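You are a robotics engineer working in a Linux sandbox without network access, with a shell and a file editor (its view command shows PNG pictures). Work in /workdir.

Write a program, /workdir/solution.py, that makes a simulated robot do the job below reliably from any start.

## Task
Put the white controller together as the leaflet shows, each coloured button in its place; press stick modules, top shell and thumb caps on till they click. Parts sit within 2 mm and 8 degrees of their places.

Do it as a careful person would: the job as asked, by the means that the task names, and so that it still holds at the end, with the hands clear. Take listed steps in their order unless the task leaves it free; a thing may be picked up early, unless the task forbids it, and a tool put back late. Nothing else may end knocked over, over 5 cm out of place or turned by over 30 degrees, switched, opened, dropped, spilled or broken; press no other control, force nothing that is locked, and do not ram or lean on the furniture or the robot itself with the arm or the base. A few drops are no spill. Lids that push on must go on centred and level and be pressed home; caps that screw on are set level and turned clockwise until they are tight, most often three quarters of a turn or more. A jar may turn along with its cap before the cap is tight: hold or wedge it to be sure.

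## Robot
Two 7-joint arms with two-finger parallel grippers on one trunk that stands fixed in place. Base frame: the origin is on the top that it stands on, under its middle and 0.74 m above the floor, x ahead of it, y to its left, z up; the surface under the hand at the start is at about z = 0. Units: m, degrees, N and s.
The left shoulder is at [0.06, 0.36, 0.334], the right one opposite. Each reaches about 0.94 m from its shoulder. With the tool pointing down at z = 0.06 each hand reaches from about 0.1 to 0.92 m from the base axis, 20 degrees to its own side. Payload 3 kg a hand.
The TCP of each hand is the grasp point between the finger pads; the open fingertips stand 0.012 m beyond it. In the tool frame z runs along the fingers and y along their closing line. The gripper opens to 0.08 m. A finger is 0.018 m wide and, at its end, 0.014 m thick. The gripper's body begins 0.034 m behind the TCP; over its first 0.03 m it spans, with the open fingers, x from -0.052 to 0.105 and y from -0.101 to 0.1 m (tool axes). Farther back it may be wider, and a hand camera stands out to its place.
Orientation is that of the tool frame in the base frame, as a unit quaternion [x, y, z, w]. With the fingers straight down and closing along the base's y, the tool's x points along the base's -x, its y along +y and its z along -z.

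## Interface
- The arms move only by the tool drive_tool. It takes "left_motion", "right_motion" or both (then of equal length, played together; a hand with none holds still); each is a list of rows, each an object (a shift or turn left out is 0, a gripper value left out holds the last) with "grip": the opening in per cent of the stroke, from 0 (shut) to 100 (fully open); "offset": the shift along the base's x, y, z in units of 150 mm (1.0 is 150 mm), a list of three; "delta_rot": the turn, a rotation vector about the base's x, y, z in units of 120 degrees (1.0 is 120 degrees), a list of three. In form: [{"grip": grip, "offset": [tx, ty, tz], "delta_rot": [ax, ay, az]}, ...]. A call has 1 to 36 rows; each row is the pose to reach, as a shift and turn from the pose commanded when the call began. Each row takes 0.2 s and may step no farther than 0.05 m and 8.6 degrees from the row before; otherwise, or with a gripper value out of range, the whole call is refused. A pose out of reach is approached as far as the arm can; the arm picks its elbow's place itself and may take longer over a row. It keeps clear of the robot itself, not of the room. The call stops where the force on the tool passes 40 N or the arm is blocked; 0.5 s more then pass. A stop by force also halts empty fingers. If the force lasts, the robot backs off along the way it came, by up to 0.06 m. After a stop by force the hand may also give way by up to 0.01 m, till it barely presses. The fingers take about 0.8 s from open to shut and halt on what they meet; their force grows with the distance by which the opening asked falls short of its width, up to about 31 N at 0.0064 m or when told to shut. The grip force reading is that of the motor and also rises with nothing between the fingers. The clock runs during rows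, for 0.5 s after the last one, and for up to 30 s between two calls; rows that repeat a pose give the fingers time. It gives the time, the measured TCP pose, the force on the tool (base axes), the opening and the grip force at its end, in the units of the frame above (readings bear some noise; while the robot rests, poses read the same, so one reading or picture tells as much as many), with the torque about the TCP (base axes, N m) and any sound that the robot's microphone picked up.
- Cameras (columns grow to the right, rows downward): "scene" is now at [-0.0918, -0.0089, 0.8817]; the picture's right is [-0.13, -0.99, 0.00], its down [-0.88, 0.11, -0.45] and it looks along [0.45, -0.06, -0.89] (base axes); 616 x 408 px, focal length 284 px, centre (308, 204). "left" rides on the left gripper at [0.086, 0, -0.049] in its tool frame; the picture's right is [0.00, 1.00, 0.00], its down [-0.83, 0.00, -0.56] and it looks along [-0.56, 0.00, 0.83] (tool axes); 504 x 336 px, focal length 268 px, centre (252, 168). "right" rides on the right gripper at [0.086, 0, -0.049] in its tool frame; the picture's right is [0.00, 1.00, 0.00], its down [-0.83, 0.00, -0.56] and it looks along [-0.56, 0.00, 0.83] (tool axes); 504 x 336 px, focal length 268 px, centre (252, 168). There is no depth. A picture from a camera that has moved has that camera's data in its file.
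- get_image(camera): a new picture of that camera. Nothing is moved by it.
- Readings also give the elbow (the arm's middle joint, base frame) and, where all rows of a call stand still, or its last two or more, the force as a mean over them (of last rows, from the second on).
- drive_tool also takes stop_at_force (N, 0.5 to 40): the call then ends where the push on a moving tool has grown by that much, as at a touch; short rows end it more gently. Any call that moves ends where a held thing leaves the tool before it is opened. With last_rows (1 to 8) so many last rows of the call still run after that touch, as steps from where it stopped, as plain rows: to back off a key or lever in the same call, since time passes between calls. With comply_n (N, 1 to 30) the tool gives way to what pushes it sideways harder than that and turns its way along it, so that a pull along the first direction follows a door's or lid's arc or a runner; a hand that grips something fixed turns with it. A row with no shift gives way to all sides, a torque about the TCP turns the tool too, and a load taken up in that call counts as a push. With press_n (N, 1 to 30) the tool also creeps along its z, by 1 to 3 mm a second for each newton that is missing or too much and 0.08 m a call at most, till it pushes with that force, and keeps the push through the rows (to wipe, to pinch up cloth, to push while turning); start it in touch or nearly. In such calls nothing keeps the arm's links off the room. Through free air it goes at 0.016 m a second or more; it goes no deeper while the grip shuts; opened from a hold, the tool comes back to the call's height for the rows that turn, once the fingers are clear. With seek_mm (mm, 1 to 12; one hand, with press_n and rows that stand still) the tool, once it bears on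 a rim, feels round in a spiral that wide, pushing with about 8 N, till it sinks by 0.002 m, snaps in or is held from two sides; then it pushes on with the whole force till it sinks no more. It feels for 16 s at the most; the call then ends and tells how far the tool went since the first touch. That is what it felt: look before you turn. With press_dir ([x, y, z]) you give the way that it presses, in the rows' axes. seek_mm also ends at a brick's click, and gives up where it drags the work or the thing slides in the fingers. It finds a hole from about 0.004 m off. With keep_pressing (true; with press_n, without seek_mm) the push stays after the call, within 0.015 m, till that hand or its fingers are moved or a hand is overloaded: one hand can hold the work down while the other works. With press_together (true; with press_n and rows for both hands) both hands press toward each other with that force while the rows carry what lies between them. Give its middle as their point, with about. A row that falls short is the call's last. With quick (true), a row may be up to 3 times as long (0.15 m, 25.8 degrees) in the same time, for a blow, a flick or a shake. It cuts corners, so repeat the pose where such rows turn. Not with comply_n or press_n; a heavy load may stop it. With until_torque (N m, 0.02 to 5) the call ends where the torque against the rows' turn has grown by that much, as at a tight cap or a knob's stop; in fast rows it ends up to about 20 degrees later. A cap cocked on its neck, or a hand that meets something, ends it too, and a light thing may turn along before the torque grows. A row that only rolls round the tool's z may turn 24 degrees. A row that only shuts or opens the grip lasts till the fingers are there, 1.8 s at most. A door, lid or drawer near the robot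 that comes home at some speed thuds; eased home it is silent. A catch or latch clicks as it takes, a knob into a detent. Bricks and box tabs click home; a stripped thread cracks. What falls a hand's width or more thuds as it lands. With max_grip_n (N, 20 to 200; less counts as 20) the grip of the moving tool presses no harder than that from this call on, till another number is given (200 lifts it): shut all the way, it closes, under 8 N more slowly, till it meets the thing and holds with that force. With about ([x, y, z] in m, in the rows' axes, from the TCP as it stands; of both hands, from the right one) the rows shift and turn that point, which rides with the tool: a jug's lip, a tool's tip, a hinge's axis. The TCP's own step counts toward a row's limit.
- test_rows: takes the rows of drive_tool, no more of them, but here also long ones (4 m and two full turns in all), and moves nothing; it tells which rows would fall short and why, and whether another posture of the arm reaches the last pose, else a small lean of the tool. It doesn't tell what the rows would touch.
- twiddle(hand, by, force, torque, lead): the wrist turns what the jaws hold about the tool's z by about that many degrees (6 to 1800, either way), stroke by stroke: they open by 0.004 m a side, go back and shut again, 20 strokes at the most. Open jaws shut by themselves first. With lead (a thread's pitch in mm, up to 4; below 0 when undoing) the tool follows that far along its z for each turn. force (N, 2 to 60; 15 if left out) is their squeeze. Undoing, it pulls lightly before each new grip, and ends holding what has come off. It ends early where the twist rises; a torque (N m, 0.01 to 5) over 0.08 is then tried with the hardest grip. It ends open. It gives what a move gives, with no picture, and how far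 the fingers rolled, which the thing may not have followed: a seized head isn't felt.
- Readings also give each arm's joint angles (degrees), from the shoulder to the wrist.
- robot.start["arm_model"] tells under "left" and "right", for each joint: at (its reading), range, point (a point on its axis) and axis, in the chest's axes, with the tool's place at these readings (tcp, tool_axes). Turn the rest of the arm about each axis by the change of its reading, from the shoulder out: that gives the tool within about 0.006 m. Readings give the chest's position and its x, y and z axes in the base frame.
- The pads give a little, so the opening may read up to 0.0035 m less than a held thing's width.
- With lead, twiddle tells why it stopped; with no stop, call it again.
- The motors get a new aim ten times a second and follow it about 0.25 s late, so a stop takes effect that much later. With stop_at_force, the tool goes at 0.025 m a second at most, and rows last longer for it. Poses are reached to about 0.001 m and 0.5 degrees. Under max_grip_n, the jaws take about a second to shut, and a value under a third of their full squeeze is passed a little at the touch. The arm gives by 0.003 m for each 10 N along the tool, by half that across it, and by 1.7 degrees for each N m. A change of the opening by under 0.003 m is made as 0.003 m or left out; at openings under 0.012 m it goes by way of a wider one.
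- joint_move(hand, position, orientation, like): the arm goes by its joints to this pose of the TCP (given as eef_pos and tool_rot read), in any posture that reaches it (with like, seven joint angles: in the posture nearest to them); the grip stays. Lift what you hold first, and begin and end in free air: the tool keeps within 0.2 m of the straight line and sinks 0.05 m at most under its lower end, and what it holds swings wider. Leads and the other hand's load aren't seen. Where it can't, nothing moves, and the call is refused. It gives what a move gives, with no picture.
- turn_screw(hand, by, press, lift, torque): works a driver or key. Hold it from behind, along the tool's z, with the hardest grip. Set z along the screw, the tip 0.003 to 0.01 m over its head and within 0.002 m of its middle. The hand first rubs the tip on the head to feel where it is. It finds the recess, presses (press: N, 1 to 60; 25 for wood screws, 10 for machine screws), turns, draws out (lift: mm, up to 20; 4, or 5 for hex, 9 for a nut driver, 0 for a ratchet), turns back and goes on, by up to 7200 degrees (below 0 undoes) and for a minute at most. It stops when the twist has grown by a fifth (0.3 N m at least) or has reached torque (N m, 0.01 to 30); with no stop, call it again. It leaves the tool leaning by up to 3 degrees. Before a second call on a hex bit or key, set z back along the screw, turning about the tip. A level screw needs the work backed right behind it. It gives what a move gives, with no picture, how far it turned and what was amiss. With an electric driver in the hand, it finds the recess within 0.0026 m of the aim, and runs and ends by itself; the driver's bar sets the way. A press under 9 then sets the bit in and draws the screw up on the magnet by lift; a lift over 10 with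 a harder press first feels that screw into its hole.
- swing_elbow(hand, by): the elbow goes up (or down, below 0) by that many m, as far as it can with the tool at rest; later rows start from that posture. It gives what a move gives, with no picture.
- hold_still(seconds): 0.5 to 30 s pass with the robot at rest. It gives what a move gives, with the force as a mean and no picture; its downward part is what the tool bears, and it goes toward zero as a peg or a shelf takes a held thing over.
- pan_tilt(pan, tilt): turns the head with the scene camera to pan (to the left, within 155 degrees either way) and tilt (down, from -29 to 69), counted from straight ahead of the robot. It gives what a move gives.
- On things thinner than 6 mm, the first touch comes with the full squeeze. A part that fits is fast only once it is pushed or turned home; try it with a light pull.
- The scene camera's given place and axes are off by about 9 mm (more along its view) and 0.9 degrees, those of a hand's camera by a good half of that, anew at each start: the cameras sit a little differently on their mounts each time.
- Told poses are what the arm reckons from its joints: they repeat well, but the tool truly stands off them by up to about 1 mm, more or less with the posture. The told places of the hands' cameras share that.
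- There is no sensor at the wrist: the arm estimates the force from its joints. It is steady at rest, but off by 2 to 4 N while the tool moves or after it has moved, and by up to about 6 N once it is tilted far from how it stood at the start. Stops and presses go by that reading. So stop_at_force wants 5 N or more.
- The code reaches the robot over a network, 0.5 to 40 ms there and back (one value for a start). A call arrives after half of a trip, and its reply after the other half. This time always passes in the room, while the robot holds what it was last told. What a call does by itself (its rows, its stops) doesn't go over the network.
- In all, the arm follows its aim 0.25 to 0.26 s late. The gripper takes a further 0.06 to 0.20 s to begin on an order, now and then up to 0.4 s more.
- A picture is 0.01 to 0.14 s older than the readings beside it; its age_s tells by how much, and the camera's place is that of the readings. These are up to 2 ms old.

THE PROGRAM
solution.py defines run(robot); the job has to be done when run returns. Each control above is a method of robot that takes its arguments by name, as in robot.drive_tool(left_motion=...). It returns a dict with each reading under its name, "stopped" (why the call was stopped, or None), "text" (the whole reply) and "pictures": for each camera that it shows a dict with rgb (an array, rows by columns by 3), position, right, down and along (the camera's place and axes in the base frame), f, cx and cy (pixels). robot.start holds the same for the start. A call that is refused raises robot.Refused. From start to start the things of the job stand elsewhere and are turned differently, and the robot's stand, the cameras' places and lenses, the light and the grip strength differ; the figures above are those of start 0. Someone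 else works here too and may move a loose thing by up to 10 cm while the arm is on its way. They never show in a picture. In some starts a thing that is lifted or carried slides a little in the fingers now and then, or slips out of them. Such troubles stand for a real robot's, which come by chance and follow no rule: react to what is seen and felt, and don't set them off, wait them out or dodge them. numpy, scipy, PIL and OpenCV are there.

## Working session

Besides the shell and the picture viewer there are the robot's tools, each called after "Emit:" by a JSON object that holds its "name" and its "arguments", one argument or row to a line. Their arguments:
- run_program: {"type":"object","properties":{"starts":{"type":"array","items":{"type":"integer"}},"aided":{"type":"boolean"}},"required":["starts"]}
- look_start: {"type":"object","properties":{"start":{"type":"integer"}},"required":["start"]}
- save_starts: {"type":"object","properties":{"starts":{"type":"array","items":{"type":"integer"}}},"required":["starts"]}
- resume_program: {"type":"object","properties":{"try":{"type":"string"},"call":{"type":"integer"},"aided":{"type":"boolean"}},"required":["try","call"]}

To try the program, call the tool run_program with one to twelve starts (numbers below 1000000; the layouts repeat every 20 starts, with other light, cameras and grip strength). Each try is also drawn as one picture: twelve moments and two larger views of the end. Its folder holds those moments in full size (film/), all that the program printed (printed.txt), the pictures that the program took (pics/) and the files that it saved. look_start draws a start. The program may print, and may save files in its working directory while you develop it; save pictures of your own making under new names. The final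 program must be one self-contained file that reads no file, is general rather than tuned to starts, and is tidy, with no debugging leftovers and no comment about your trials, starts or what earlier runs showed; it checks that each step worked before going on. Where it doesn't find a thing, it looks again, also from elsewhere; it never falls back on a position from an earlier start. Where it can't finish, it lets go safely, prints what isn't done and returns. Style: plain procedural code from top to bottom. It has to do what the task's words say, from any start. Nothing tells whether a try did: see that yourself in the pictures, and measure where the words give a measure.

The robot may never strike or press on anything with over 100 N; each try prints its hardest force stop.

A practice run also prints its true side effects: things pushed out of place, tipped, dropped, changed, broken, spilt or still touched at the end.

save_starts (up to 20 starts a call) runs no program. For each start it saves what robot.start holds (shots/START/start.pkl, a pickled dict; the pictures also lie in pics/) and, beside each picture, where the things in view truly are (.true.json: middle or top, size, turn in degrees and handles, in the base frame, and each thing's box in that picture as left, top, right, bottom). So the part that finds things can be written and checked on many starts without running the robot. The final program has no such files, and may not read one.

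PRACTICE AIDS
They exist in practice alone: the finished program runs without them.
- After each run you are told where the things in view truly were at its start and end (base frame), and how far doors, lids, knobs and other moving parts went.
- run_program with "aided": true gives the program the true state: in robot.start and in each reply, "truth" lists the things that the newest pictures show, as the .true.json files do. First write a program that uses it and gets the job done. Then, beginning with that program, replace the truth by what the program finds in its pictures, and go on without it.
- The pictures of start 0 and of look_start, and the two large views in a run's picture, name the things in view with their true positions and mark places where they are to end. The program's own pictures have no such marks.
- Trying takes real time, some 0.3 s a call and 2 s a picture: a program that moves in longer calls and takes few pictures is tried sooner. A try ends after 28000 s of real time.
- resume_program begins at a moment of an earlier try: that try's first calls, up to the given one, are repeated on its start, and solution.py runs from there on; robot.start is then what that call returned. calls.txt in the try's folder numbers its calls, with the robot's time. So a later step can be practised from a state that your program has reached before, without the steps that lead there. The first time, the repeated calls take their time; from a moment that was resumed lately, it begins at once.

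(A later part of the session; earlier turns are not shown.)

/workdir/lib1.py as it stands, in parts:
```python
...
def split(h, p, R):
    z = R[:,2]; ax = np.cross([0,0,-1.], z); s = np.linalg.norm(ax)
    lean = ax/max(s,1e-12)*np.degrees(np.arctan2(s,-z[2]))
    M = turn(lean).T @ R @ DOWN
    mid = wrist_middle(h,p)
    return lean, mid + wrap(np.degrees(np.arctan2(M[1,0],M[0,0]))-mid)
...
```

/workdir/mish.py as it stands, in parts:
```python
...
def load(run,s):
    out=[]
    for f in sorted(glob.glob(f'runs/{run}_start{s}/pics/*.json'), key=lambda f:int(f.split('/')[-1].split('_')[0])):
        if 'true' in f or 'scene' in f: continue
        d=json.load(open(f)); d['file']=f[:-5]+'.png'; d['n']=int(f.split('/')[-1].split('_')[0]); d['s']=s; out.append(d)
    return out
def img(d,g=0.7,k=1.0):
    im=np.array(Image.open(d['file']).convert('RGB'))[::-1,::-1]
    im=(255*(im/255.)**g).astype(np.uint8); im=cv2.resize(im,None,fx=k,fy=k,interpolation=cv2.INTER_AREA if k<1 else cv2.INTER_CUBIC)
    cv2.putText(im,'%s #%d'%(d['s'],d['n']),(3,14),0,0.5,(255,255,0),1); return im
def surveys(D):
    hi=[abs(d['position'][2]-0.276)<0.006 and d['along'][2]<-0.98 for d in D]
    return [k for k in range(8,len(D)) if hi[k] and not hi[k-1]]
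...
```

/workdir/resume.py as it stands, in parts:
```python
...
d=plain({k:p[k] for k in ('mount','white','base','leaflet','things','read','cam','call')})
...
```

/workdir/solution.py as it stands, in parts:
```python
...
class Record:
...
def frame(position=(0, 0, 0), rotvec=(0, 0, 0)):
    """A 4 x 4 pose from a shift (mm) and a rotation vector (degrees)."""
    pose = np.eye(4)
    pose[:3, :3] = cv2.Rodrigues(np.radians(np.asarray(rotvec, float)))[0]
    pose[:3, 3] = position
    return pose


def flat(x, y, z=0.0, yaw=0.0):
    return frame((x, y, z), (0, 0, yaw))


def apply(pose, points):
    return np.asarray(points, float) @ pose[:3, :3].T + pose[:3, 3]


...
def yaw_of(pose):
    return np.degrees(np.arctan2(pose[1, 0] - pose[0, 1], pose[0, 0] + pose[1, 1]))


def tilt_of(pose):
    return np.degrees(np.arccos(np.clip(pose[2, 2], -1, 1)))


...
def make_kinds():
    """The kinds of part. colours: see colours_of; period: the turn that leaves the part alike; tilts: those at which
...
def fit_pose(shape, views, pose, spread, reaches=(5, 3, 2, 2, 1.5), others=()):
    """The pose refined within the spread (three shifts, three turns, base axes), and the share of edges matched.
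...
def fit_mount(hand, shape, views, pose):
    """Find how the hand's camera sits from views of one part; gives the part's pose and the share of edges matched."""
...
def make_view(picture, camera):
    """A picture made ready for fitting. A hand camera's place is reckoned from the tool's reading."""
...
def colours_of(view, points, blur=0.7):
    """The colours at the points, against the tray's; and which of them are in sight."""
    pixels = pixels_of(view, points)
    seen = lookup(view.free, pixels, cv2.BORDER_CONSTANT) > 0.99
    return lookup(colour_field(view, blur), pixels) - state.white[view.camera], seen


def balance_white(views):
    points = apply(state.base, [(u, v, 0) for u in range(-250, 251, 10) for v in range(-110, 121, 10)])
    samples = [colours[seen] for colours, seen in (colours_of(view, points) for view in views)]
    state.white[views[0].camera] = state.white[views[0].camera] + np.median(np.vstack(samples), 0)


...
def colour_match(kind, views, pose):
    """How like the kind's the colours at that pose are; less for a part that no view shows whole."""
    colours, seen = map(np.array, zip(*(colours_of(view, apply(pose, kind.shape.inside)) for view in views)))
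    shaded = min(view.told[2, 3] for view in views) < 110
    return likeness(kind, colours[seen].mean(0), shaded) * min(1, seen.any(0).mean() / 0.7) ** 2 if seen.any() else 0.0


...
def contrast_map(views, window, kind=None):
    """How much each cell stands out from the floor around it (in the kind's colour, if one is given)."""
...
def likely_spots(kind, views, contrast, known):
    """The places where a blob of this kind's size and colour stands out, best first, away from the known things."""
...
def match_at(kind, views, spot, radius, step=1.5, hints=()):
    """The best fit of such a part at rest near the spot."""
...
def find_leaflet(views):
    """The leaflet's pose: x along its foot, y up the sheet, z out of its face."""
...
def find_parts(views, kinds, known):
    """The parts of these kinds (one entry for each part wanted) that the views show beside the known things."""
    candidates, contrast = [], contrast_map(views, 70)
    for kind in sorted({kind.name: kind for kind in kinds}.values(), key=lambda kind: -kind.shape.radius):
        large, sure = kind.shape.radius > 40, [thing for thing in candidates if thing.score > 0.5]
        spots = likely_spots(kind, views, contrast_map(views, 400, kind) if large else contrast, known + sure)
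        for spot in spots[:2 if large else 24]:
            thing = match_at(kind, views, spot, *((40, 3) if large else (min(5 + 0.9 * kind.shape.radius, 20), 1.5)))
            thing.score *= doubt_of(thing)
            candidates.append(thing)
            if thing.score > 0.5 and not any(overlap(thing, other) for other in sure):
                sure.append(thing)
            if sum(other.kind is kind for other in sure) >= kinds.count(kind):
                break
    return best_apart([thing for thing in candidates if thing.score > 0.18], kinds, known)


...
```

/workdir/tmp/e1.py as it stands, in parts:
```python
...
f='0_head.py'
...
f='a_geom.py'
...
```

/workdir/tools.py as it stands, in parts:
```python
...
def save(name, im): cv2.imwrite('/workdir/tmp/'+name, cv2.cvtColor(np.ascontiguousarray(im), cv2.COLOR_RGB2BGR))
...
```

View /workdir/tmp/mish0.png

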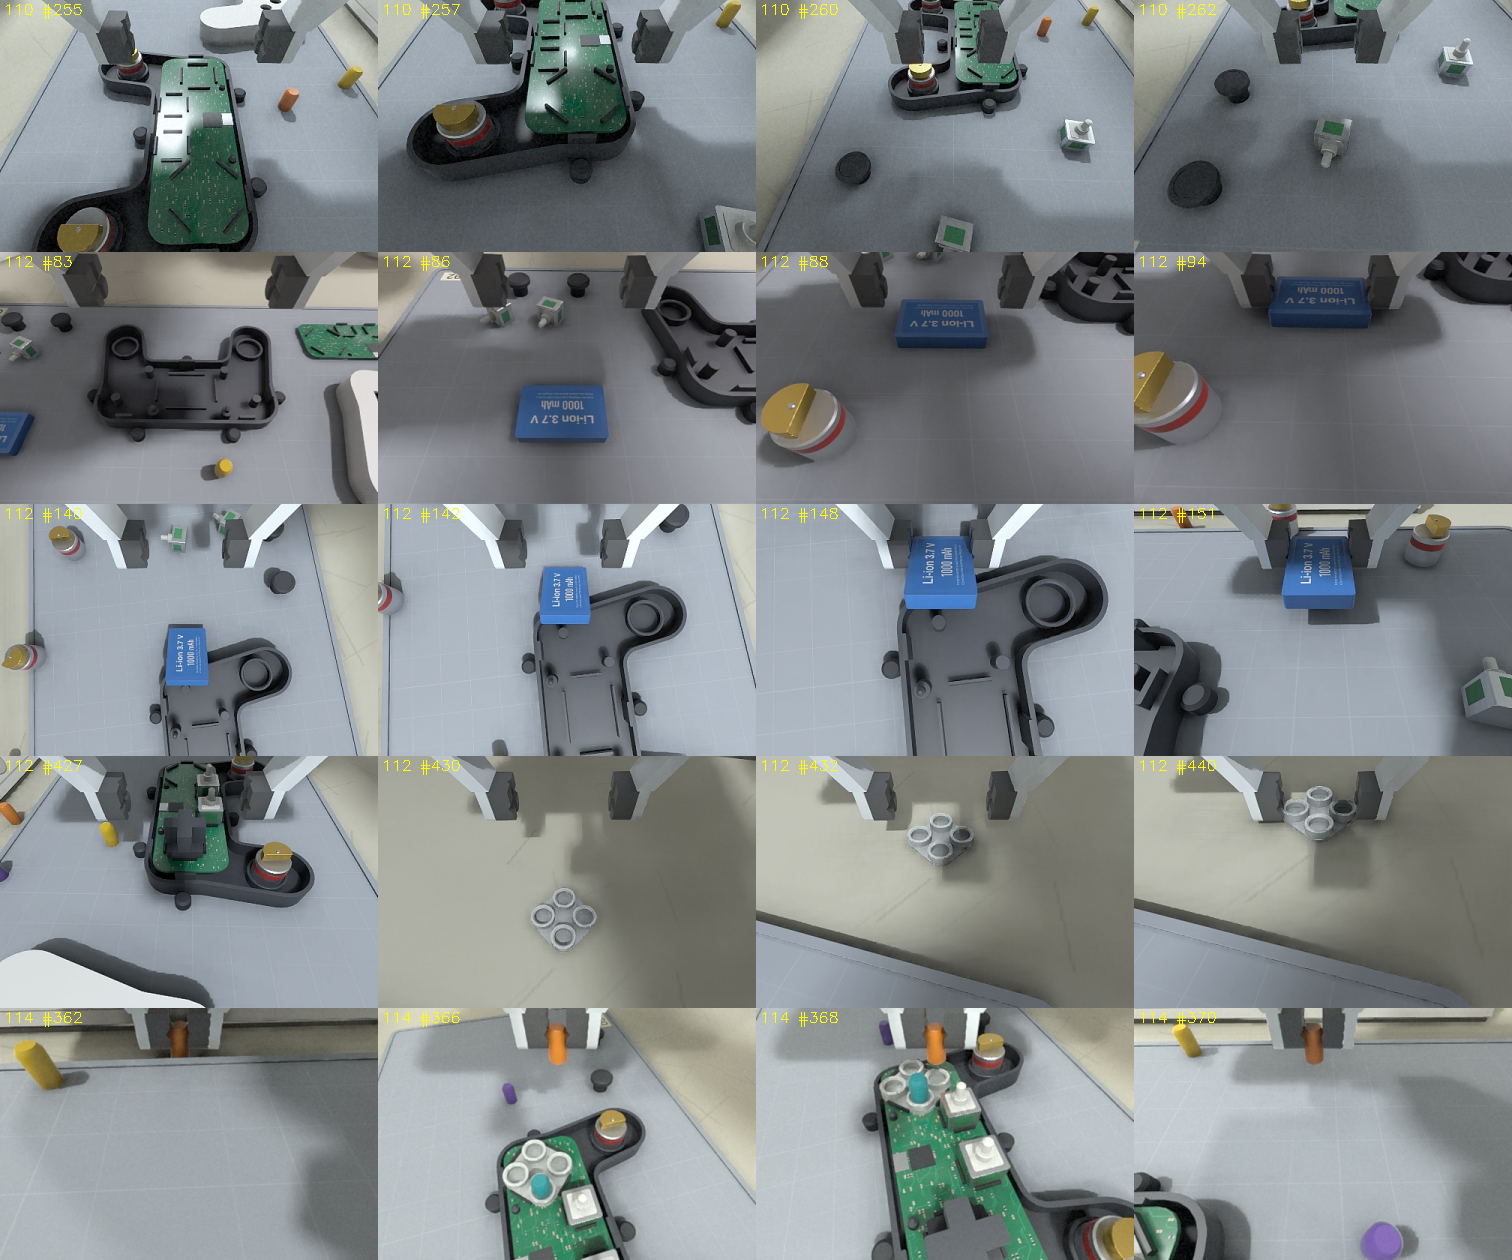

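View /workdir/tmp/mish1.png

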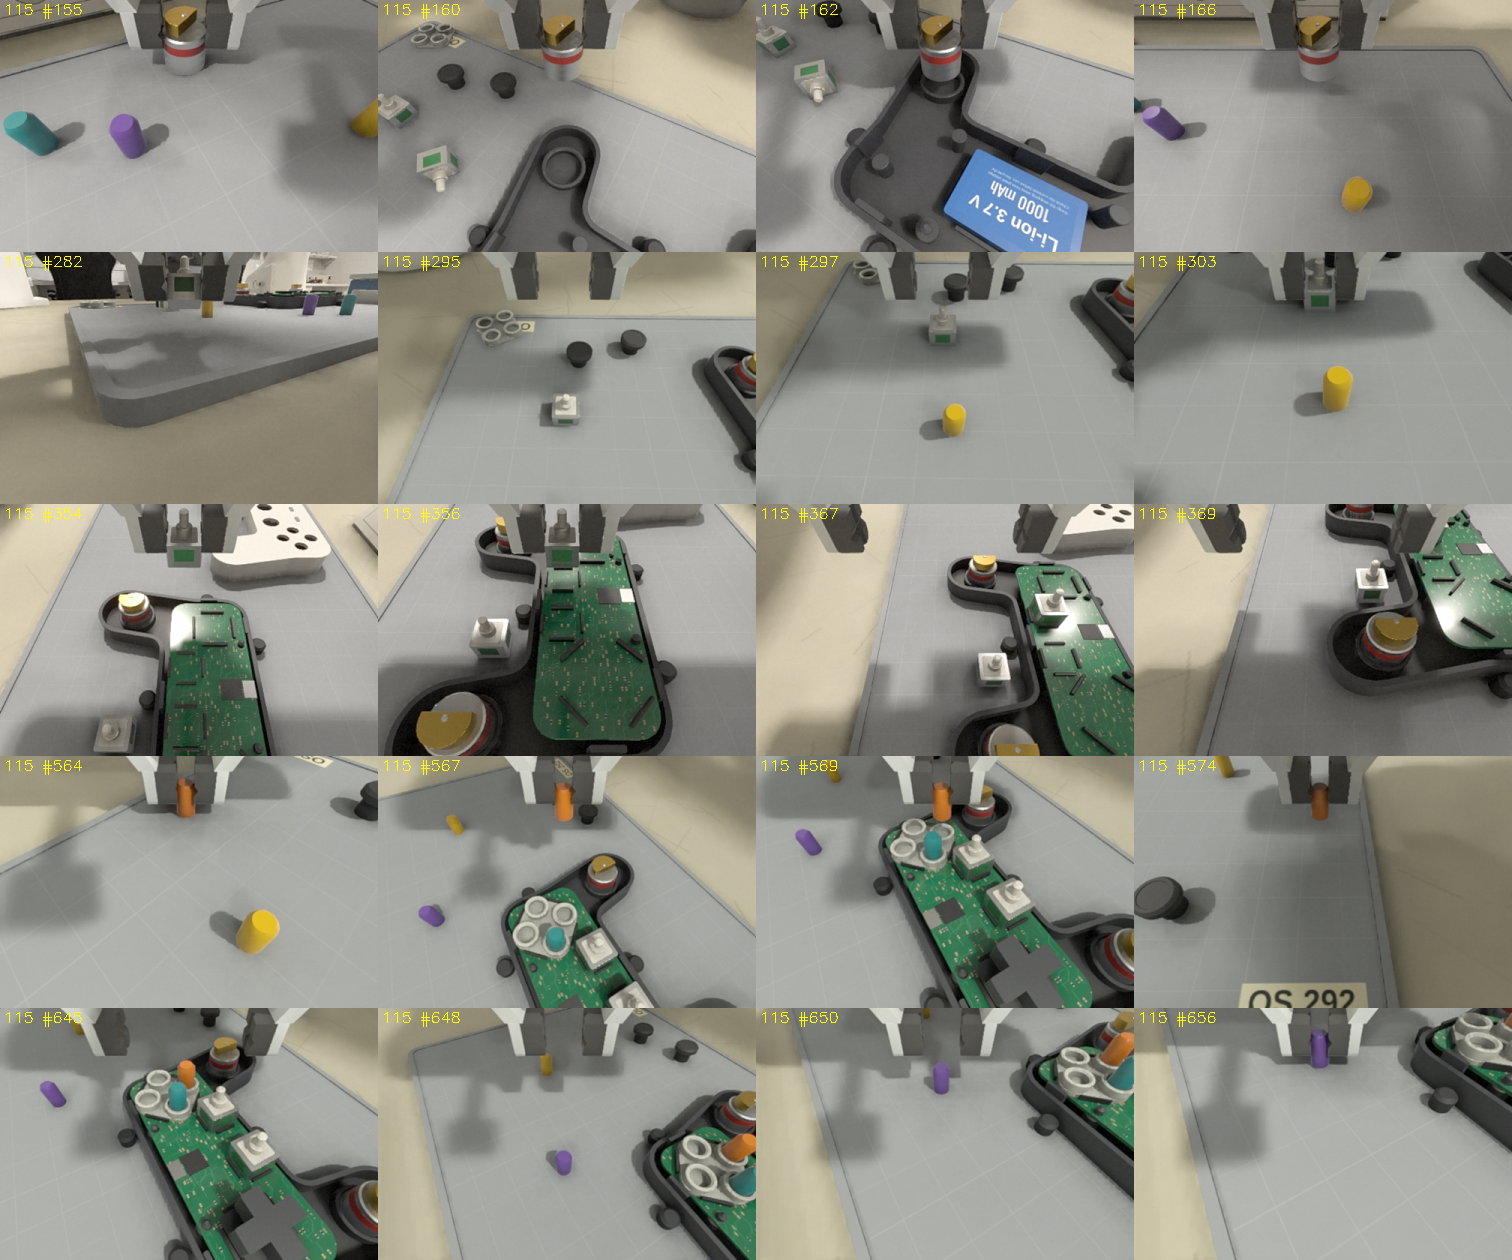

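View /workdir/tmp/mish2.png

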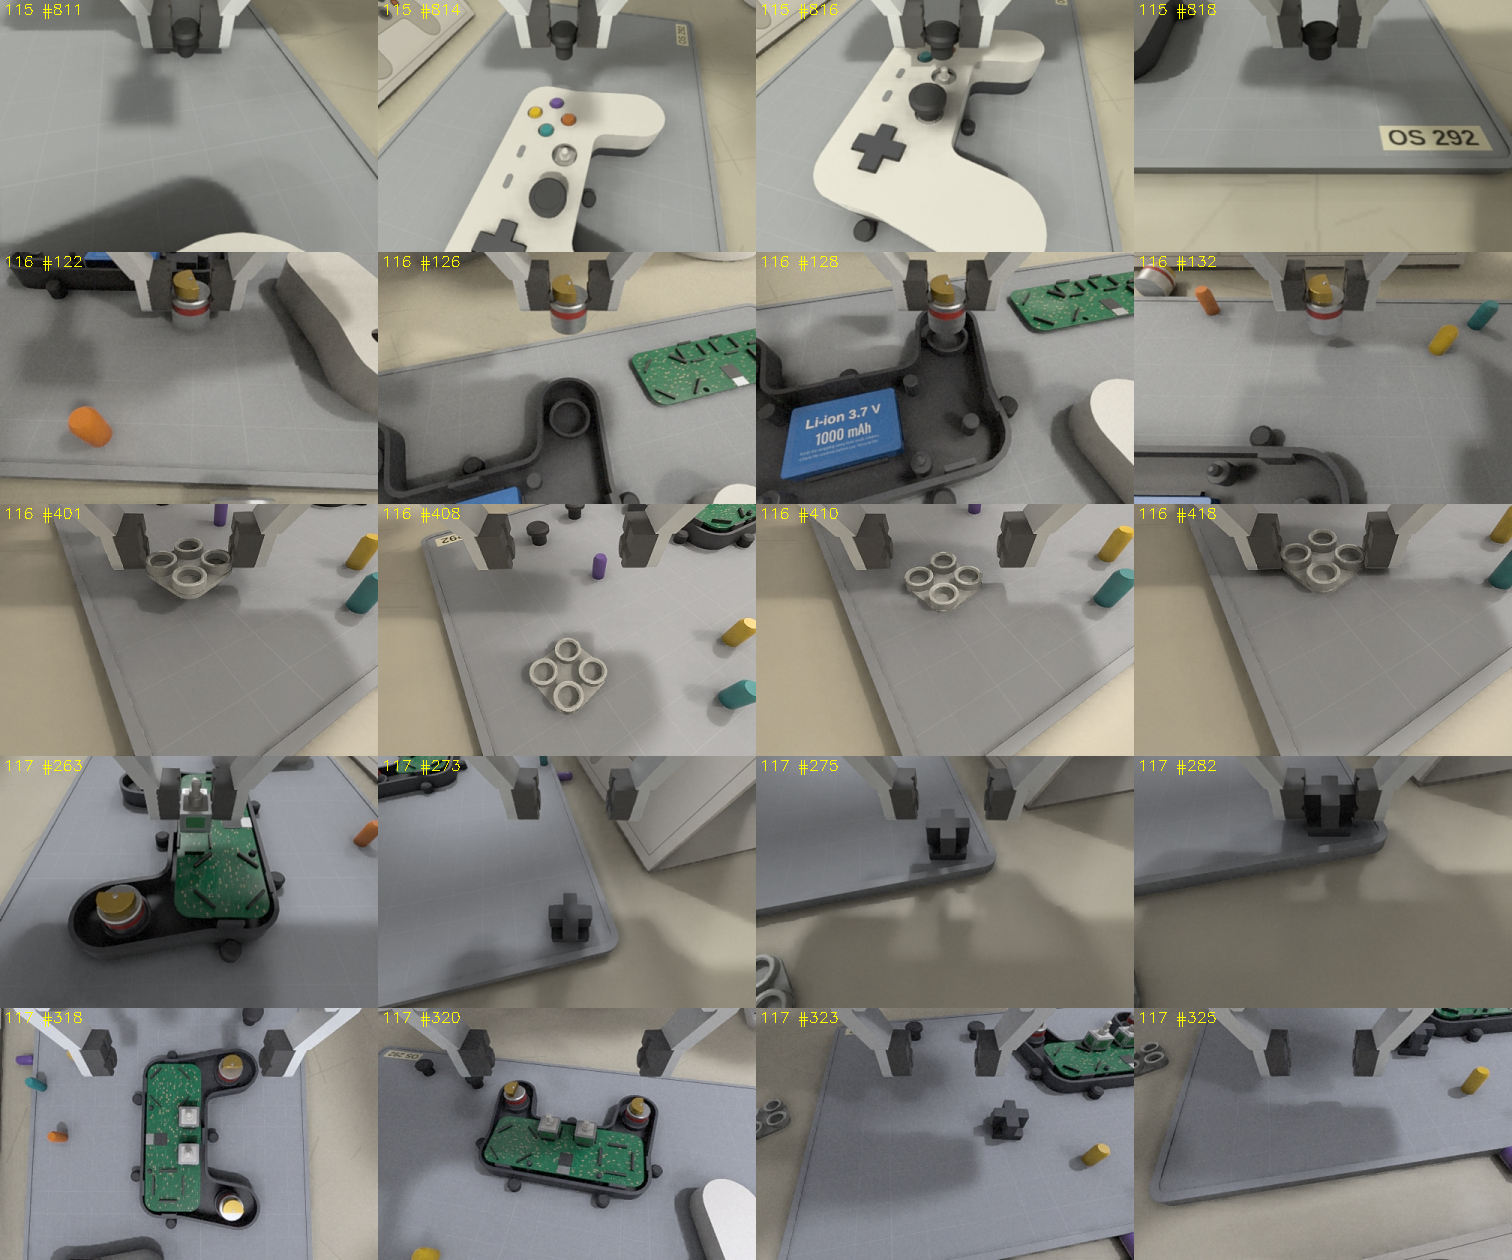

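View /workdir/tmp/mish3.png

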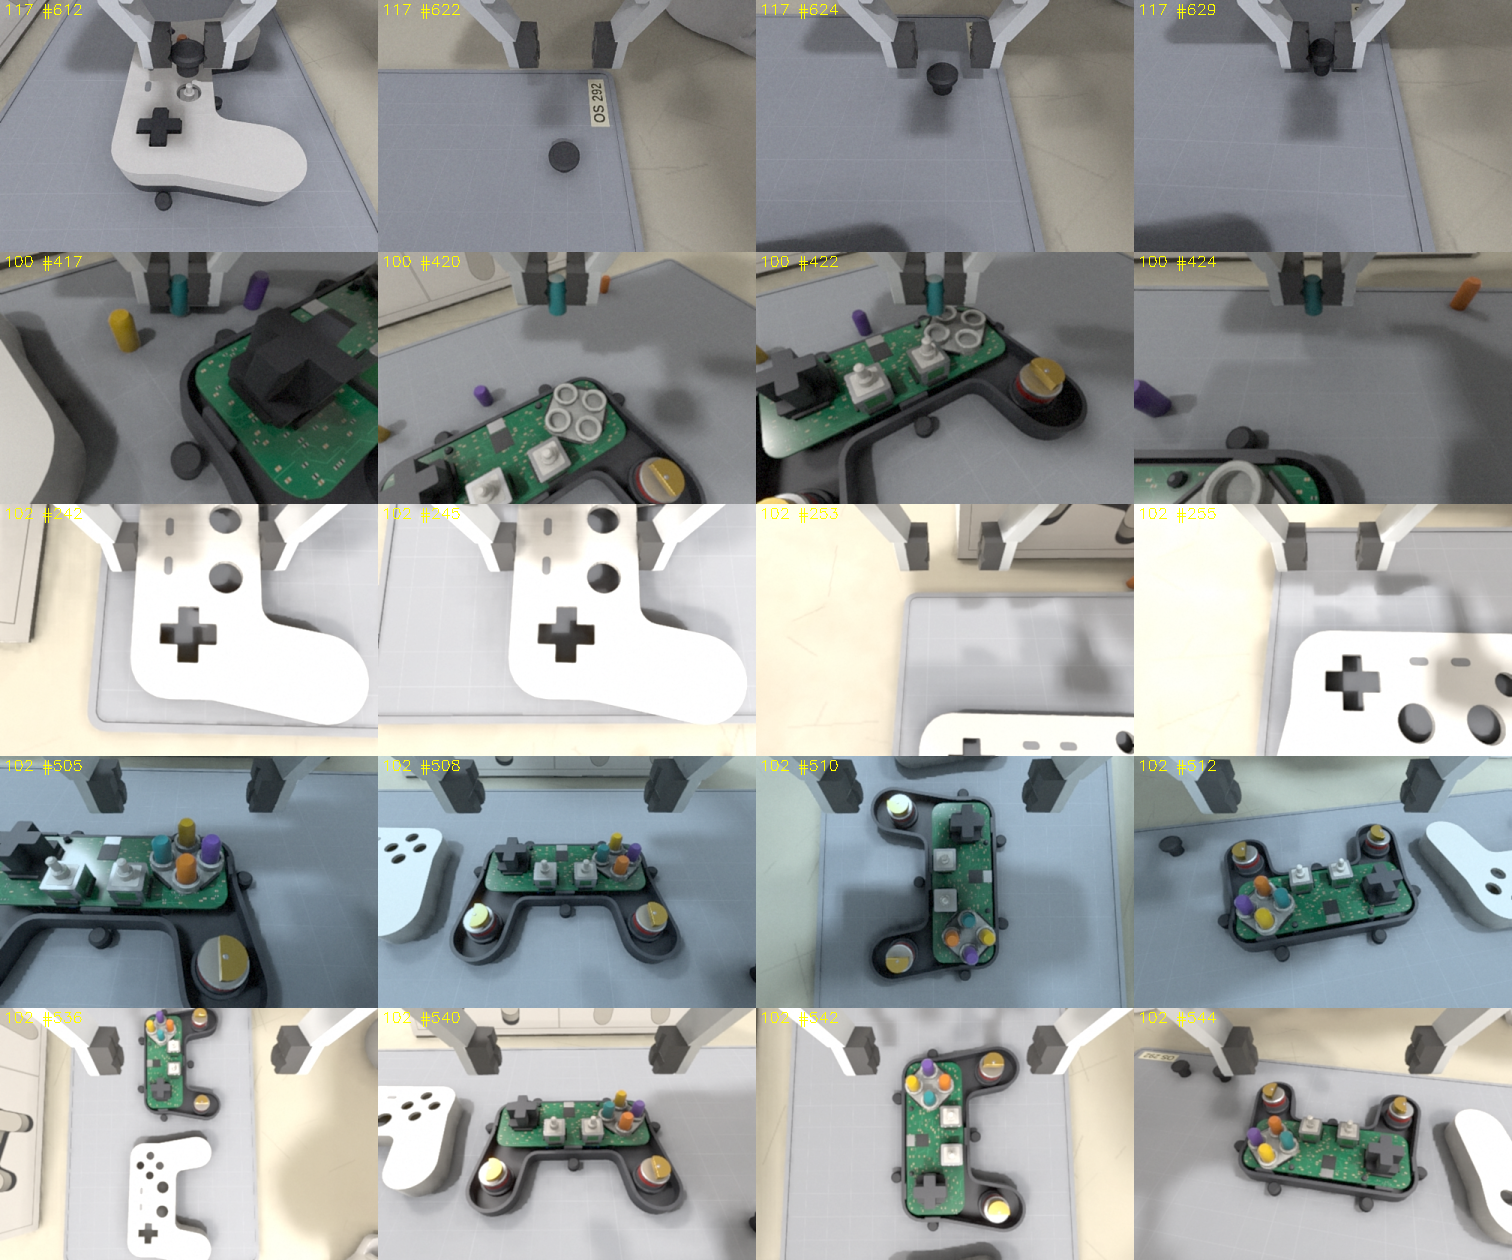

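View /workdir/tmp/mish4.png

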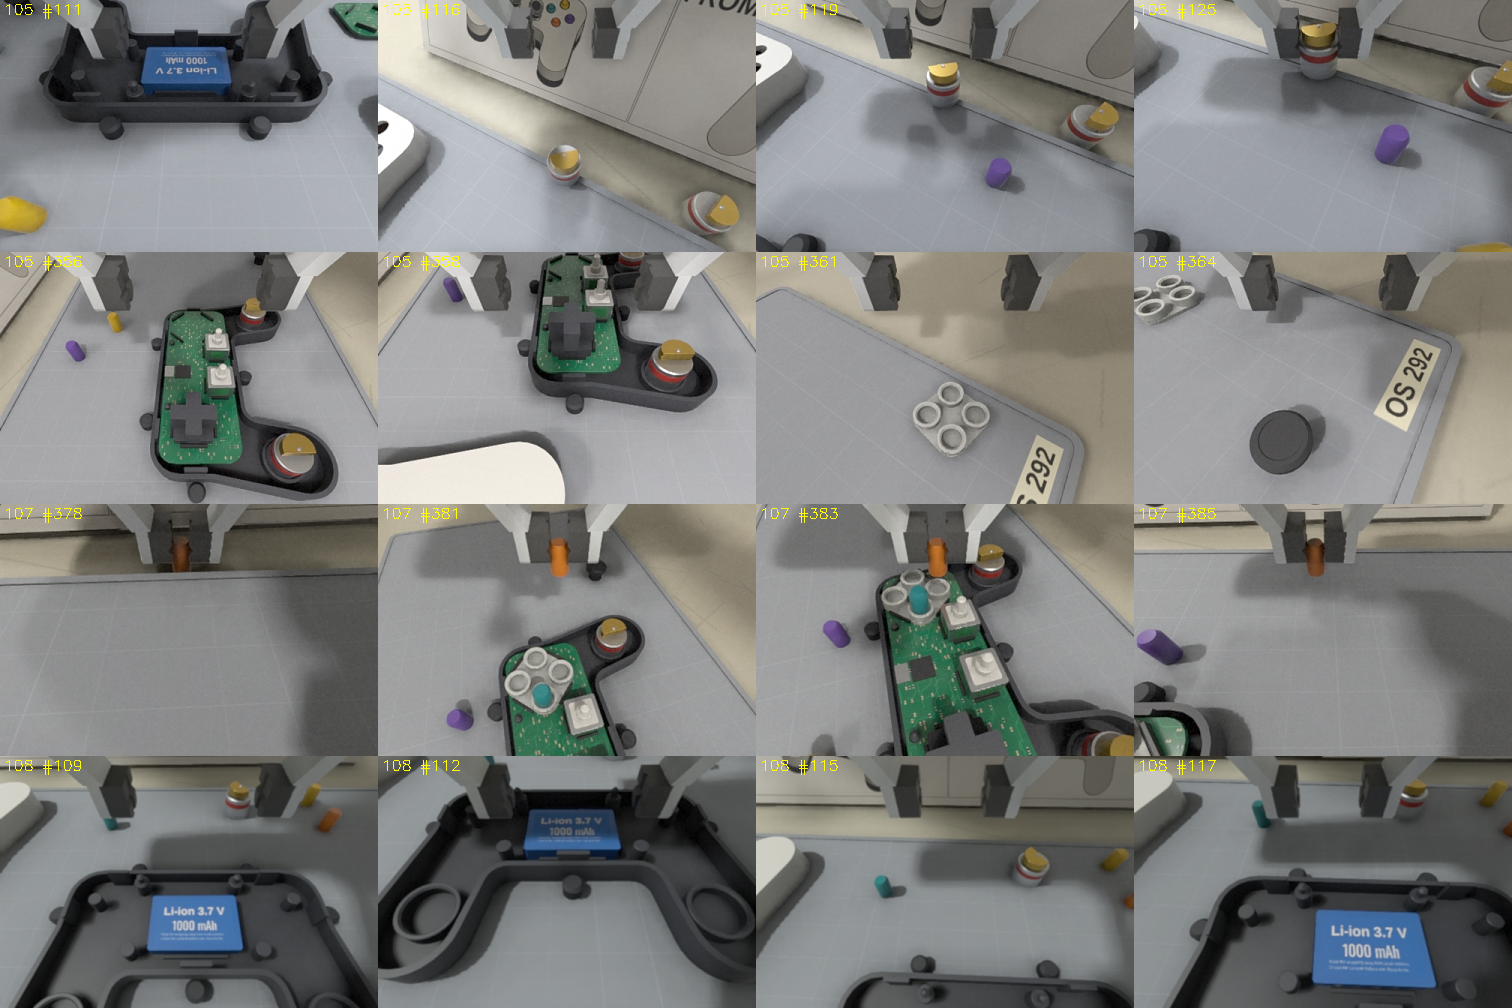

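```bash
cd /workdir && cat > t50.py <<'EOF'
from mish import *
D=[d for d in load('038',102) if 500<=d['n']<=600]
print([ (d['n'],d['file'].split('_')[-1][0]) for d in D])
ims=[img(d,g=1.0,k=0.5) for d in D]
ims+= [ims[0]*0]*(-len(ims)%6)
Image.fromarray(np.vstack([np.hstack(ims[j:j+6]) for j in range(0,len(ims),6)])).save('tmp/sheet.png')
EOF
python t50.py; cat rec.py | head -80; cat resume.py | head -40; cat mk.sh
```

```text
[(503, 'r'), (505, 'r'), (508, 'r'), (510, 'r'), (512, 'r'), (516, 'r'), (520, 'r'), (524, 'r'), (532, 'l'), (536, 'l'), (540, 'l'), (542, 'l'), (544, 'l'), (549, 'l'), (553, 'l'), (560, 'r'), (564, 'r'), (568, 'r'), (572, 'r'), (574, 'r'), (578, 'r'), (581, 'r'), (583, 'r'), (588, 'r'), (591, 'r'), (593, 'r')]
# ---- development recorder
import pickle, time
class Recorder:
    def __init__(self, robot):
        self.robot = robot; self.start = robot.start; self.Refused = robot.Refused
        self.pics = []; self.tag = ''; self.last = robot.start; self.truth = {}; self.n = 0; self.what = ''
    def __getattr__(self, name):
        def call(**kw):
            reply = getattr(self.robot, name)(**kw); self.n += 1
            if name == 'get_image':
                d = dict(reply['pictures'][kw['camera']]); d.update(name=self.tag, cam=kw['camera'], truth=reply.get('truth'), call=self.n,
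                    mount={k: v.copy() for k, v in state.mount.items()}, white=dict(state.white), base=state.base.copy(), leaflet=state.leaflet,
                    things=[(t.kind.name, t.pose.copy(), t.seated, t.held.copy() if t is state.load else None) for t in state.things],
                    read={k: v for k, v in self.last.items() if k not in ('pictures', 'truth', 'text', 'arm_model')})
                self.pics.append(d)
            elif 't' in reply: self.last = reply
            return reply
        return call
    def dump(self): pickle.dump(self.pics, open('pics.pkl', 'wb'))
np.set_printoptions(precision=2, suppress=True, linewidth=200)
def log(*a):
    with open('log.txt', 'a') as f: print(*a, file=f)
def say(h, what, goal):
    r = state.reading
    extra = {k[:24]: str(v)[:70 if k != 'stopped' else 12] for k, v in r.items() if not any(k.startswith(a) for a in ('left_', 'right_', 'chest', 'head', 'text', 'pictures', 'truth', 'right joints', 'left joints', 'stops so', 'arm_model')) and k != 't' and v is not None}
    for k in [k for k in extra if k.startswith('hardest')]:
        if getattr(state, 'hardest', None) == extra[k]: del extra[k]
        else: state.hardest = extra[k]; log('  HARDEST', extra[k])
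    extra = {k: v for k, v in extra.items() if not k.startswith('stopped in')}
    T = tool_pose(h)
    log('      #%d' % state.robot.n, h[0], what or state.robot.what, T[:3, 3].round(1), 'err', (T - goal)[:3, 3].round(1), 'F', r[h + '_contact_force'], 'gap %.1f' % opening(h), np.round(r[h + '_joint angles']).astype(int), extra or '')
# usage: python resume.py RUN START CALL [experiment.py]  -> solution.py that goes on from that picture
import sys, pickle, base64, zlib, subprocess, numpy as np
run,s,call=sys.argv[1],int(sys.argv[2]),int(sys.argv[3])
P=pickle.load(open('/workdir/runs/%s_start%d/pics.pkl'%(run,s),'rb'))
p=min(P,key=lambda p:abs(p['call']-call))
def plain(x):
    if isinstance(x,np.ndarray): return x.tolist()
    if isinstance(x,dict): return {k:plain(v) for k,v in x.items()}
    if isinstance(x,(list,tuple)): return [plain(v) for v in x]
    if isinstance(x,np.generic): return x.item()
    return x
d=plain({k:p[k] for k in ('mount','white','base','leaflet','things','read','cam','call')})
d['arms']=plain(pickle.load(open('/workdir/shots/0/start.pkl','rb'))['arm_model'])
subprocess.run(['./mk.sh'],check=True)
open('solution.py','a').write('''
SAVED=%r
def look_over():
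    p=SAVED; A=np.array
    state.mount.update({k:A(v) for k,v in p['mount'].items()}); state.white={k:A(v) for k,v in p['white'].items()}
    state.arms=p['arms']; state.base=A(p['base']); state.leaflet=A(p['leaflet'])
    state.things=[Record(kind=state.kinds[n],pose=A(pose),seated=seated,checked=False) for n,pose,seated,held in p['things']]
    state.robot.last=state.reading=p['read']; state.robot.n=p['call']; state.aim={h:tool_pose(h) for h in SIDE}; state.hand=p['cam']
    state.seats=make_seats([state.kinds[c+' button'] for c in ('teal','yellow','purple','orange')])
    for t in state.things[1:]:
        if t.seated:
            s=min((s for s in state.seats if s.kind is t.kind and not s.filled and (s.parent is None or s.parent.filled)),key=lambda s:norm(seat_pose(s)[:3,3]-t.pose[:3,3])) if False else None
    todo=[t for t in state.things[1:] if t.seated]
    for s in state.seats:
        if s.parent is None or s.parent.filled:
            near=[t for t in todo if t.kind is s.kind and norm(seat_pose(s)[:3,3]-t.pose[:3,3])<6]
            if near: s.filled=near[0]
    experiment()
def experiment(): pass
'''%d+(open(sys.argv[4]).read() if len(sys.argv)>4 else ''))
src=open('solution.py').read().replace("state.aim = {hand: tool_pose(hand) for hand in SIDE}\n    state.base = flat(340","state.base = flat(340")
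src=src.replace("    state.arms = robot.start['arm_model']\n","")
open('solution.py','w').write(src)
print('resume at call',p['call'],p['name'])
#!/bin/bash
# usage: mk.sh [final | experiment.py] -> solution.py
cd /workdir
if [ "$1" = final ]; then (for f in src/[0a-y]_*.py; do cat $f; echo; echo; done) | grep -v '#dev$' | python -c "import sys;print(sys.stdin.read().rstrip())" > solution.py
else (for f in src/[0a-y]_*.py; do cat $f; echo; echo; done; cat rec.py $1) > solution.py; fi
python -c "import ast;ast.parse(open('solution.py').read())"
```

View /workdir/tmp/sheet.png

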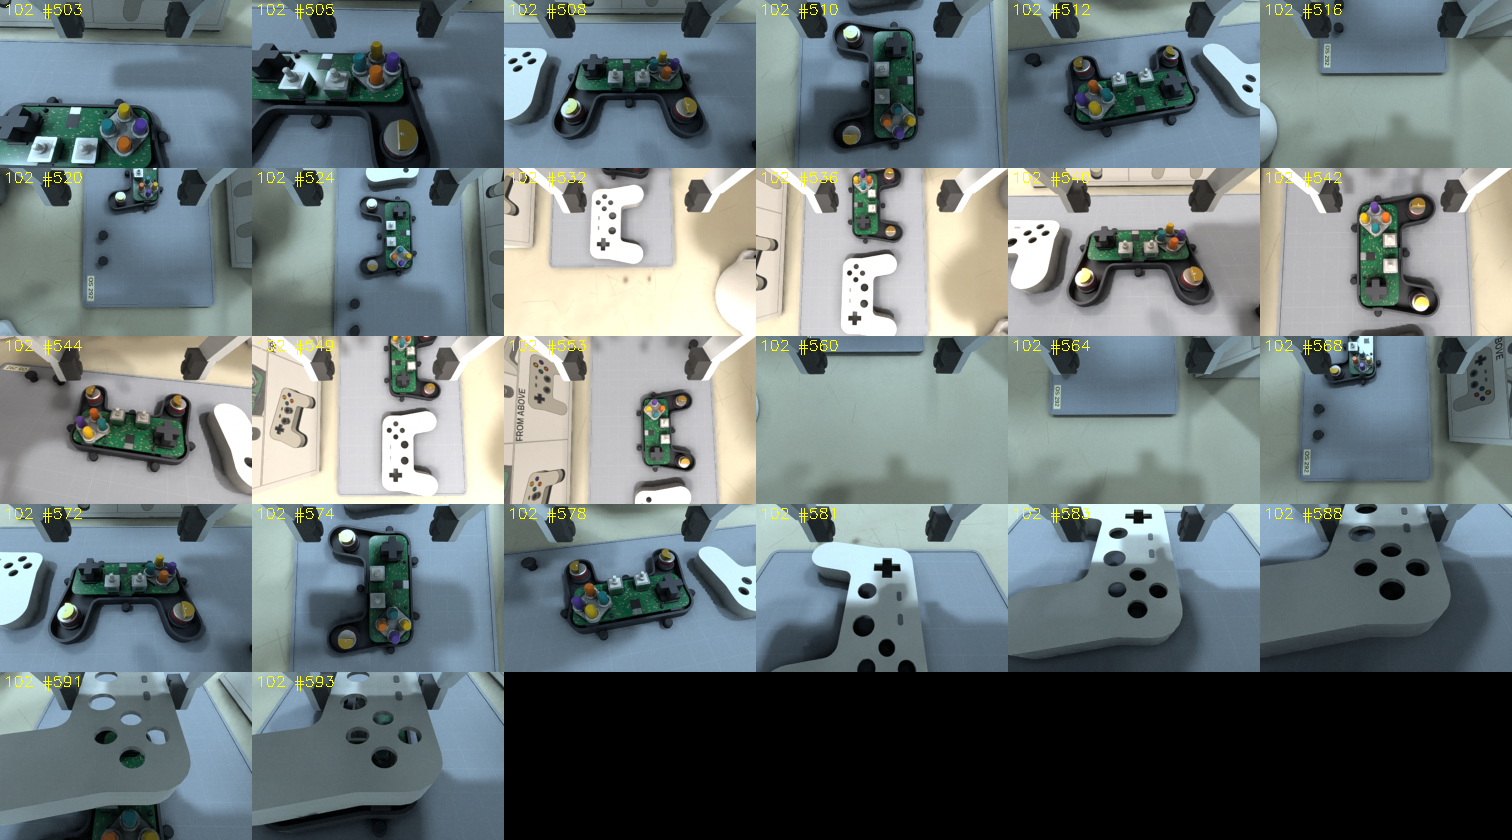

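```bash
cd /workdir && cat > replay.py <<'EOF'
"""Offline views from a clean run's pictures."""
import importlib.util, sys, os, numpy as np
from mish import load, surveys, Image
spec=importlib.util.spec_from_file_location('sol', os.environ.get('SOL','/workdir/solution.py')); S=importlib.util.module_from_spec(spec); spec.loader.exec_module(S)
st=S.state; st.kinds=S.make_kinds()
def view(d,gap=0.08):
    cam=d['file'].split('_')[-1][:-4]
    told=S.frame(1000*np.array(d['position'])); told[:3,:3]=S.Rotation.from_matrix(np.array([d['right'],d['down'],d['along']]).T).as_matrix()
    T=told@S.inv(S.CAMERA)
    st.reading={cam+'_eef_pos':T[:3,3]/1000, cam+'_tool_rot':S.Rotation.from_matrix(T[:3,:3]).as_quat(), cam+'_finger_gap':gap}
    return S.make_view(dict(d,rgb=np.array(Image.open(d['file']).convert('RGB'))),cam)
def setup(run,s):
    D=[d for d in load(run,s) if d['n']>0]
    st.mount=dict.fromkeys(S.SIDE,S.CAMERA); st.white=dict.fromkeys(S.SIDE,np.zeros(3)); st.leaflet=None; st.things=[]; st.refuted=[]
    st.base=S.flat(340,0,7,-90)
    views=[view(d) for d in D[:5]]
    by=[[v for v in views if v.camera==h] for h in S.SIDE]
    for o in by: S.balance_white(o)
    shells=[t for o in by for t in S.find_parts(o,[st.kinds['lower shell']],[])]
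    shell=S.Record(kind=shells[0].kind,pose=max(shells,key=lambda t:t.score).pose,seated=True)
    st.base,st.things=shell.pose,[shell]
    pose,m=S.fit_mount('left',shell.kind.shape,[view(d) for d in D[5:10]],shell.pose); st.base=shell.pose=S.flat(*pose[:3,3],S.yaw_of(pose))
    st.leaflet=S.find_leaflet([view(d) for d in D[10:12]])[0]
    pose,m=S.fit_mount('right',shell.kind.shape,[view(d) for d in D[13:18]],shell.pose)
    for o in by: S.balance_white(o)
    return D,views
EOF
cat > t51.py <<'EOF'
from replay import *
np.set_printoptions(precision=2,suppress=True,linewidth=200)
D,first=setup('038',102)
print(st.base[:3,3],st.white)
kind=st.kinds['top shell']
for views in [first]+[[view(d) for d in D[k:k+5]] for k in surveys(D)]:
    known=st.things
    C=S.contrast_map(views,400,kind)
    spots=S.likely_spots(kind,views,C,known)
    print('spots',np.array(spots[:4]).round().tolist())
    for spot in spots[:2]:
        t=S.match_at(kind,views,spot,40,3)
        print('   ',t.pose[:3,3],S.yaw_of(t.pose).round(),S.tilt_of(t.pose).round(),round(t.score,2),'colour',round(float(S.colour_match(kind,views,t.pose)),2))
        for v in views:
            c,seen=S.colours_of(v,S.apply(t.pose,kind.shape.inside))
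            if seen.any(): print('       ',v.camera,seen.mean(),c[seen].mean(0), 'match', round(S.fit_pose(kind.shape,[v],t.pose,[1,1,1,0.3,0.3,1],(2,1.5))[1],2))
    print('found',[(t.kind.name,t.pose[:3,3].round(),round(t.score,2)) for t in S.find_parts(views,[kind,st.kinds['cap'],st.kinds['cap']],known)])
EOF
time python t51.py
```

```text
[337.81  30.89   7.97] {'left': array([5.2 , 0.  , 0.02]), 'right': array([ 4.78, -0.18,  0.13])}
spots [[418.0, 205.0, 17.0], [189.0, -7.0, 10.0], [202.0, 326.0, 10.0], [490.0, -227.0, 10.0]]
    [419.19 211.69   7.97] -89.0 0.0 0.43 colour 0.74
        left 1.0 [ 0.26  0.   -0.02] match 0.64
        left 0.6125 [ 0.21  0.01 -0.03] match 0.51
    [211.56  17.61   7.97] 35.0 0.0 0.07 colour 0.93
        right 0.825 [ 0.31  0.04 -0.09] match 0.08
        left 0.1375 [ 0.04 -0.    0.  ] match 0.04
        left 0.875 [ 0.05  0.03 -0.07] match 0.07
found [('top shell', array([419., 212.,   8.]), np.float64(0.43)), ('cap', array([ 258., -148.,    8.]), np.float64(0.58)), ('cap', array([258., -98.,   8.]), np.float64(0.45))]
spots [[178.0, 15.0, 10.0], [195.0, 395.0, 10.0], [343.0, 209.0, 17.0], [492.0, -217.0, 10.0]]
    [184.97 -18.38   0.92] -90.0 0.0 0.06 colour 0.43
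        left 0.2375 [ 0.11  0.07 -0.17] match 0.2
        right 0.5875 [ 0.3   0.07 -0.17] match 0.18
        right 1.0 [ 0.28  0.07 -0.17] match 0.1
    [171.03 357.4    0.92] 110.0 0.0 0.05 colour 0.76
        left 0.9125 [ 0.33  0.   -0.11] match 0.06
        left 0.025 [ 0.31  0.01 -0.15] match 0.0
found [('cap', array([ 258., -148.,    8.]), np.float64(0.54)), ('cap', array([258., -97.,   8.]), np.float64(0.53))]
spots [[178.0, 17.0, 10.0], [195.0, 393.0, 10.0], [341.0, 213.0, 17.0], [425.0, -21.0, 17.0]]
    [186.94  49.5    7.97] -90.0 0.0 0.07 colour 0.49
        right 0.15 [ 0.4   0.06 -0.16] match 0.19
        right 0.8 [ 0.4   0.06 -0.16] match 0.1
        left 0.0625 [ 0.15  0.06 -0.17] match 0.04
        left 0.575 [ 0.25  0.04 -0.17] match 0.14
    [179.53 354.07   8.  ] 114.0 0.0 0.05 colour 0.74
        left 0.9125 [ 0.32  0.   -0.12] match 0.06
        left 0.025 [ 0.35 -0.   -0.07] match 0.0
found [('cap', array([ 258., -148.,    8.]), np.float64(0.55)), ('cap', array([258., -98.,   8.]), np.float64(0.54))]
spots [[192.0, 275.0, 10.0], [338.0, 249.0, 17.0], [410.0, -69.0, 17.0], [177.0, -7.0, 10.0]]
    [214.37 277.38   7.97] 38.0 0.0 0.1 colour 0.92
        left 0.8125 [ 0.3   0.01 -0.08] match 0.1
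    [352.71 210.9    7.97] -90.0 0.0 0.51 colour 0.72
        left 1.0 [ 0.29  0.   -0.02] match 0.65
        left 0.2875 [ 0.24  0.   -0.02] match 0.48
found [('top shell', array([353., 211.,   8.]), np.float64(0.51)), ('cap', array([258., -98.,   8.]), np.float64(0.58)), ('cap', array([ 258., -148.,    8.]), np.float64(0.57))]
real	0m42.884s
user	0m45.847s
sys	0m1.376s
```

```bash
cd /workdir && nproc && sed 's/spots\[:2 if large else 24\]/spots[:6 if large else 24]/' tmp/solution_final_038.py > tmp/sol6.py && diff tmp/sol6.py solution.py; cat > t52.py <<'EOF'
from replay import *
import time
run,s=sys.argv[1],int(sys.argv[2])
D,first=setup(run,s)
names=['battery','motor','motor','board','module','module','direction pad','button pad','teal button','orange button','purple button','yellow button','top shell','cap','cap']
out=[]
for n in ('top shell','board'):
    kind=st.kinds[n]
    for views in [first]+([[view(d) for d in D[k:k+5]] for k in surveys(D) if D[k]['n']<560] if n=='top shell' else []):
        spots=S.likely_spots(kind,views,S.contrast_map(views,400,kind),st.things)
        out.append(n[0]+str([round(float(S.match_at(kind,views,spot,40,3).score),2) for spot in spots[:6]]))
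t=time.process_time(); F=S.find_parts(first,[st.kinds[n] for n in names],st.things); t=time.process_time()-t
print(s,len(F),'%.0fs'%t,'low:',[(f.kind.name,round(float(f.score),2)) for f in F if f.score<0.36],*out)
EOF
time (for s in $(seq 100 119); do echo "$([ $s -lt 110 ] && echo 038 || echo 039) $s"; done | SOL=/workdir/tmp/sol6.py OMP_NUM_THREADS=1 OPENBLAS_NUM_THREADS=1 xargs -P $(nproc) -L1 python t52.py | sort)
```

```text
2
969c969
<         for spot in spots[:6 if large else 24]:
---
>         for spot in spots[:2 if large else 24]:
Still running in the background as job /tmp/bash_jobs.1000/0fb0f7ba81b3 (pid 16238).
```

```bash
cat /tmp/bash_jobs.1000/0fb0f7ba81b3/stdout | tail -20 | cut -c1-420; cat /tmp/bash_jobs.1000/0fb0f7ba81b3/stderr | tail -5
```

```text
100 15 39s low: [] t[0.62, 0.07, 0.07, 0.06, 0.01, 0.04] t[0.62, 0.04, 0.07, 0.06, 0.02] b[0.62]
101 15 43s low: [] t[0.84, 0.11, 0.09, 0.11, 0.03, 0.09] b[0.75]
102 15 61s low: [] t[0.43, 0.07, 0.05, 0.08, 0.06, 0.09] t[0.06, 0.05, 0.43, 0.09, 0.09, 0.03] t[0.07, 0.05, 0.38, 0.07, 0.02] t[0.1, 0.51, 0.04, 0.06, 0.07, 0.01] b[0.46]
103 15 30s low: [] t[0.76, 0.05, 0.08, 0.1, 0.02] b[0.7]
104 15 53s low: [] t[0.64, 0.05, 0.08, 0.11, 0.02] b[0.64]
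105 15 18s low: [] t[0.84, 0.07, 0.06, 0.13, 0.02] t[0.76, 0.07, 0.09, 0.14, 0.06, 0.02] t[0.78, 0.07, 0.09, 0.02] b[0.69, 0.7]
106 15 42s low: [('purple button', 0.33)] t[0.84, 0.07, 0.08, 0.04, 0.05, 0.01] b[0.73]
107 15 53s low: [] t[0.75, 0.07, 0.05, 0.15, 0.08, 0.03] t[0.76, 0.05, 0.06, 0.02] b[0.63]
108 15 39s low: [] t[0.86, 0.04, 0.05, 0.11, 0.04] t[0.72, 0.04, 0.06, 0.04] b[0.68]
109 15 40s low: [] t[0.92, 0.09, 0.04, 0.12, 0.02] b[0.72]
110 15 27s low: [] t[0.76, 0.07, 0.04, 0.07, 0.02] t[0.75, 0.04, 0.11, 0.06, 0.03] b[0.69]
111 15 29s low: [] t[0.82, 0.1, 0.09, 0.07, 0.06, 0.02] b[0.69]
112 15 21s low: [] t[0.9, 0.1, 0.04, 0.1, 0.12, 0.05] t[0.84, 0.04, 0.1, 0.16, 0.06, 0.16] t[0.92, 0.1, 0.09, 0.05, 0.05] t[0.83, 0.04, 0.08, 0.17, 0.08] b[0.71]
113 15 37s low: [] t[0.75, 0.06, 0.05, 0.11, 0.09, 0.03] b[0.63]
114 15 42s low: [] t[0.62, 0.09, 0.06, 0.03] t[0.61, 0.07, 0.07, 0.04, 0.07, 0.03] b[0.66, 0.66]
115 15 34s low: [('teal button', 0.35)] t[0.71, 0.07, 0.08, 0.09, 0.03] t[0.73, 0.05, 0.07, 0.12, 0.03, 0.06] t[0.74, 0.05, 0.11, 0.09, 0.03] t[0.73, 0.05, 0.1, 0.08, 0.03] b[0.73]
116 15 19s low: [] t[0.85, 0.07, 0.09, 0.06] t[0.81, 0.04, 0.07, 0.08] t[0.76, 0.05, 0.09] b[0.73]
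117 15 36s low: [] t[0.79, 0.08, 0.06, 0.12, 0.12, 0.02] t[0.78, 0.05, 0.09, 0.11, 0.05] t[0.86, 0.14, 0.08, 0.04, 0.1, 0.02] b[0.66]
118 15 39s low: [] t[0.92, 0.06, 0.12, 0.05, 0.05, 0.03] b[0.69]
119 15 50s low: [] t[0.86, 0.07, 0.08, 0.08, 0.07, 0.04] b[0.61]

real	14m36.435s
user	27m32.582s
sys	0m7.502s
```

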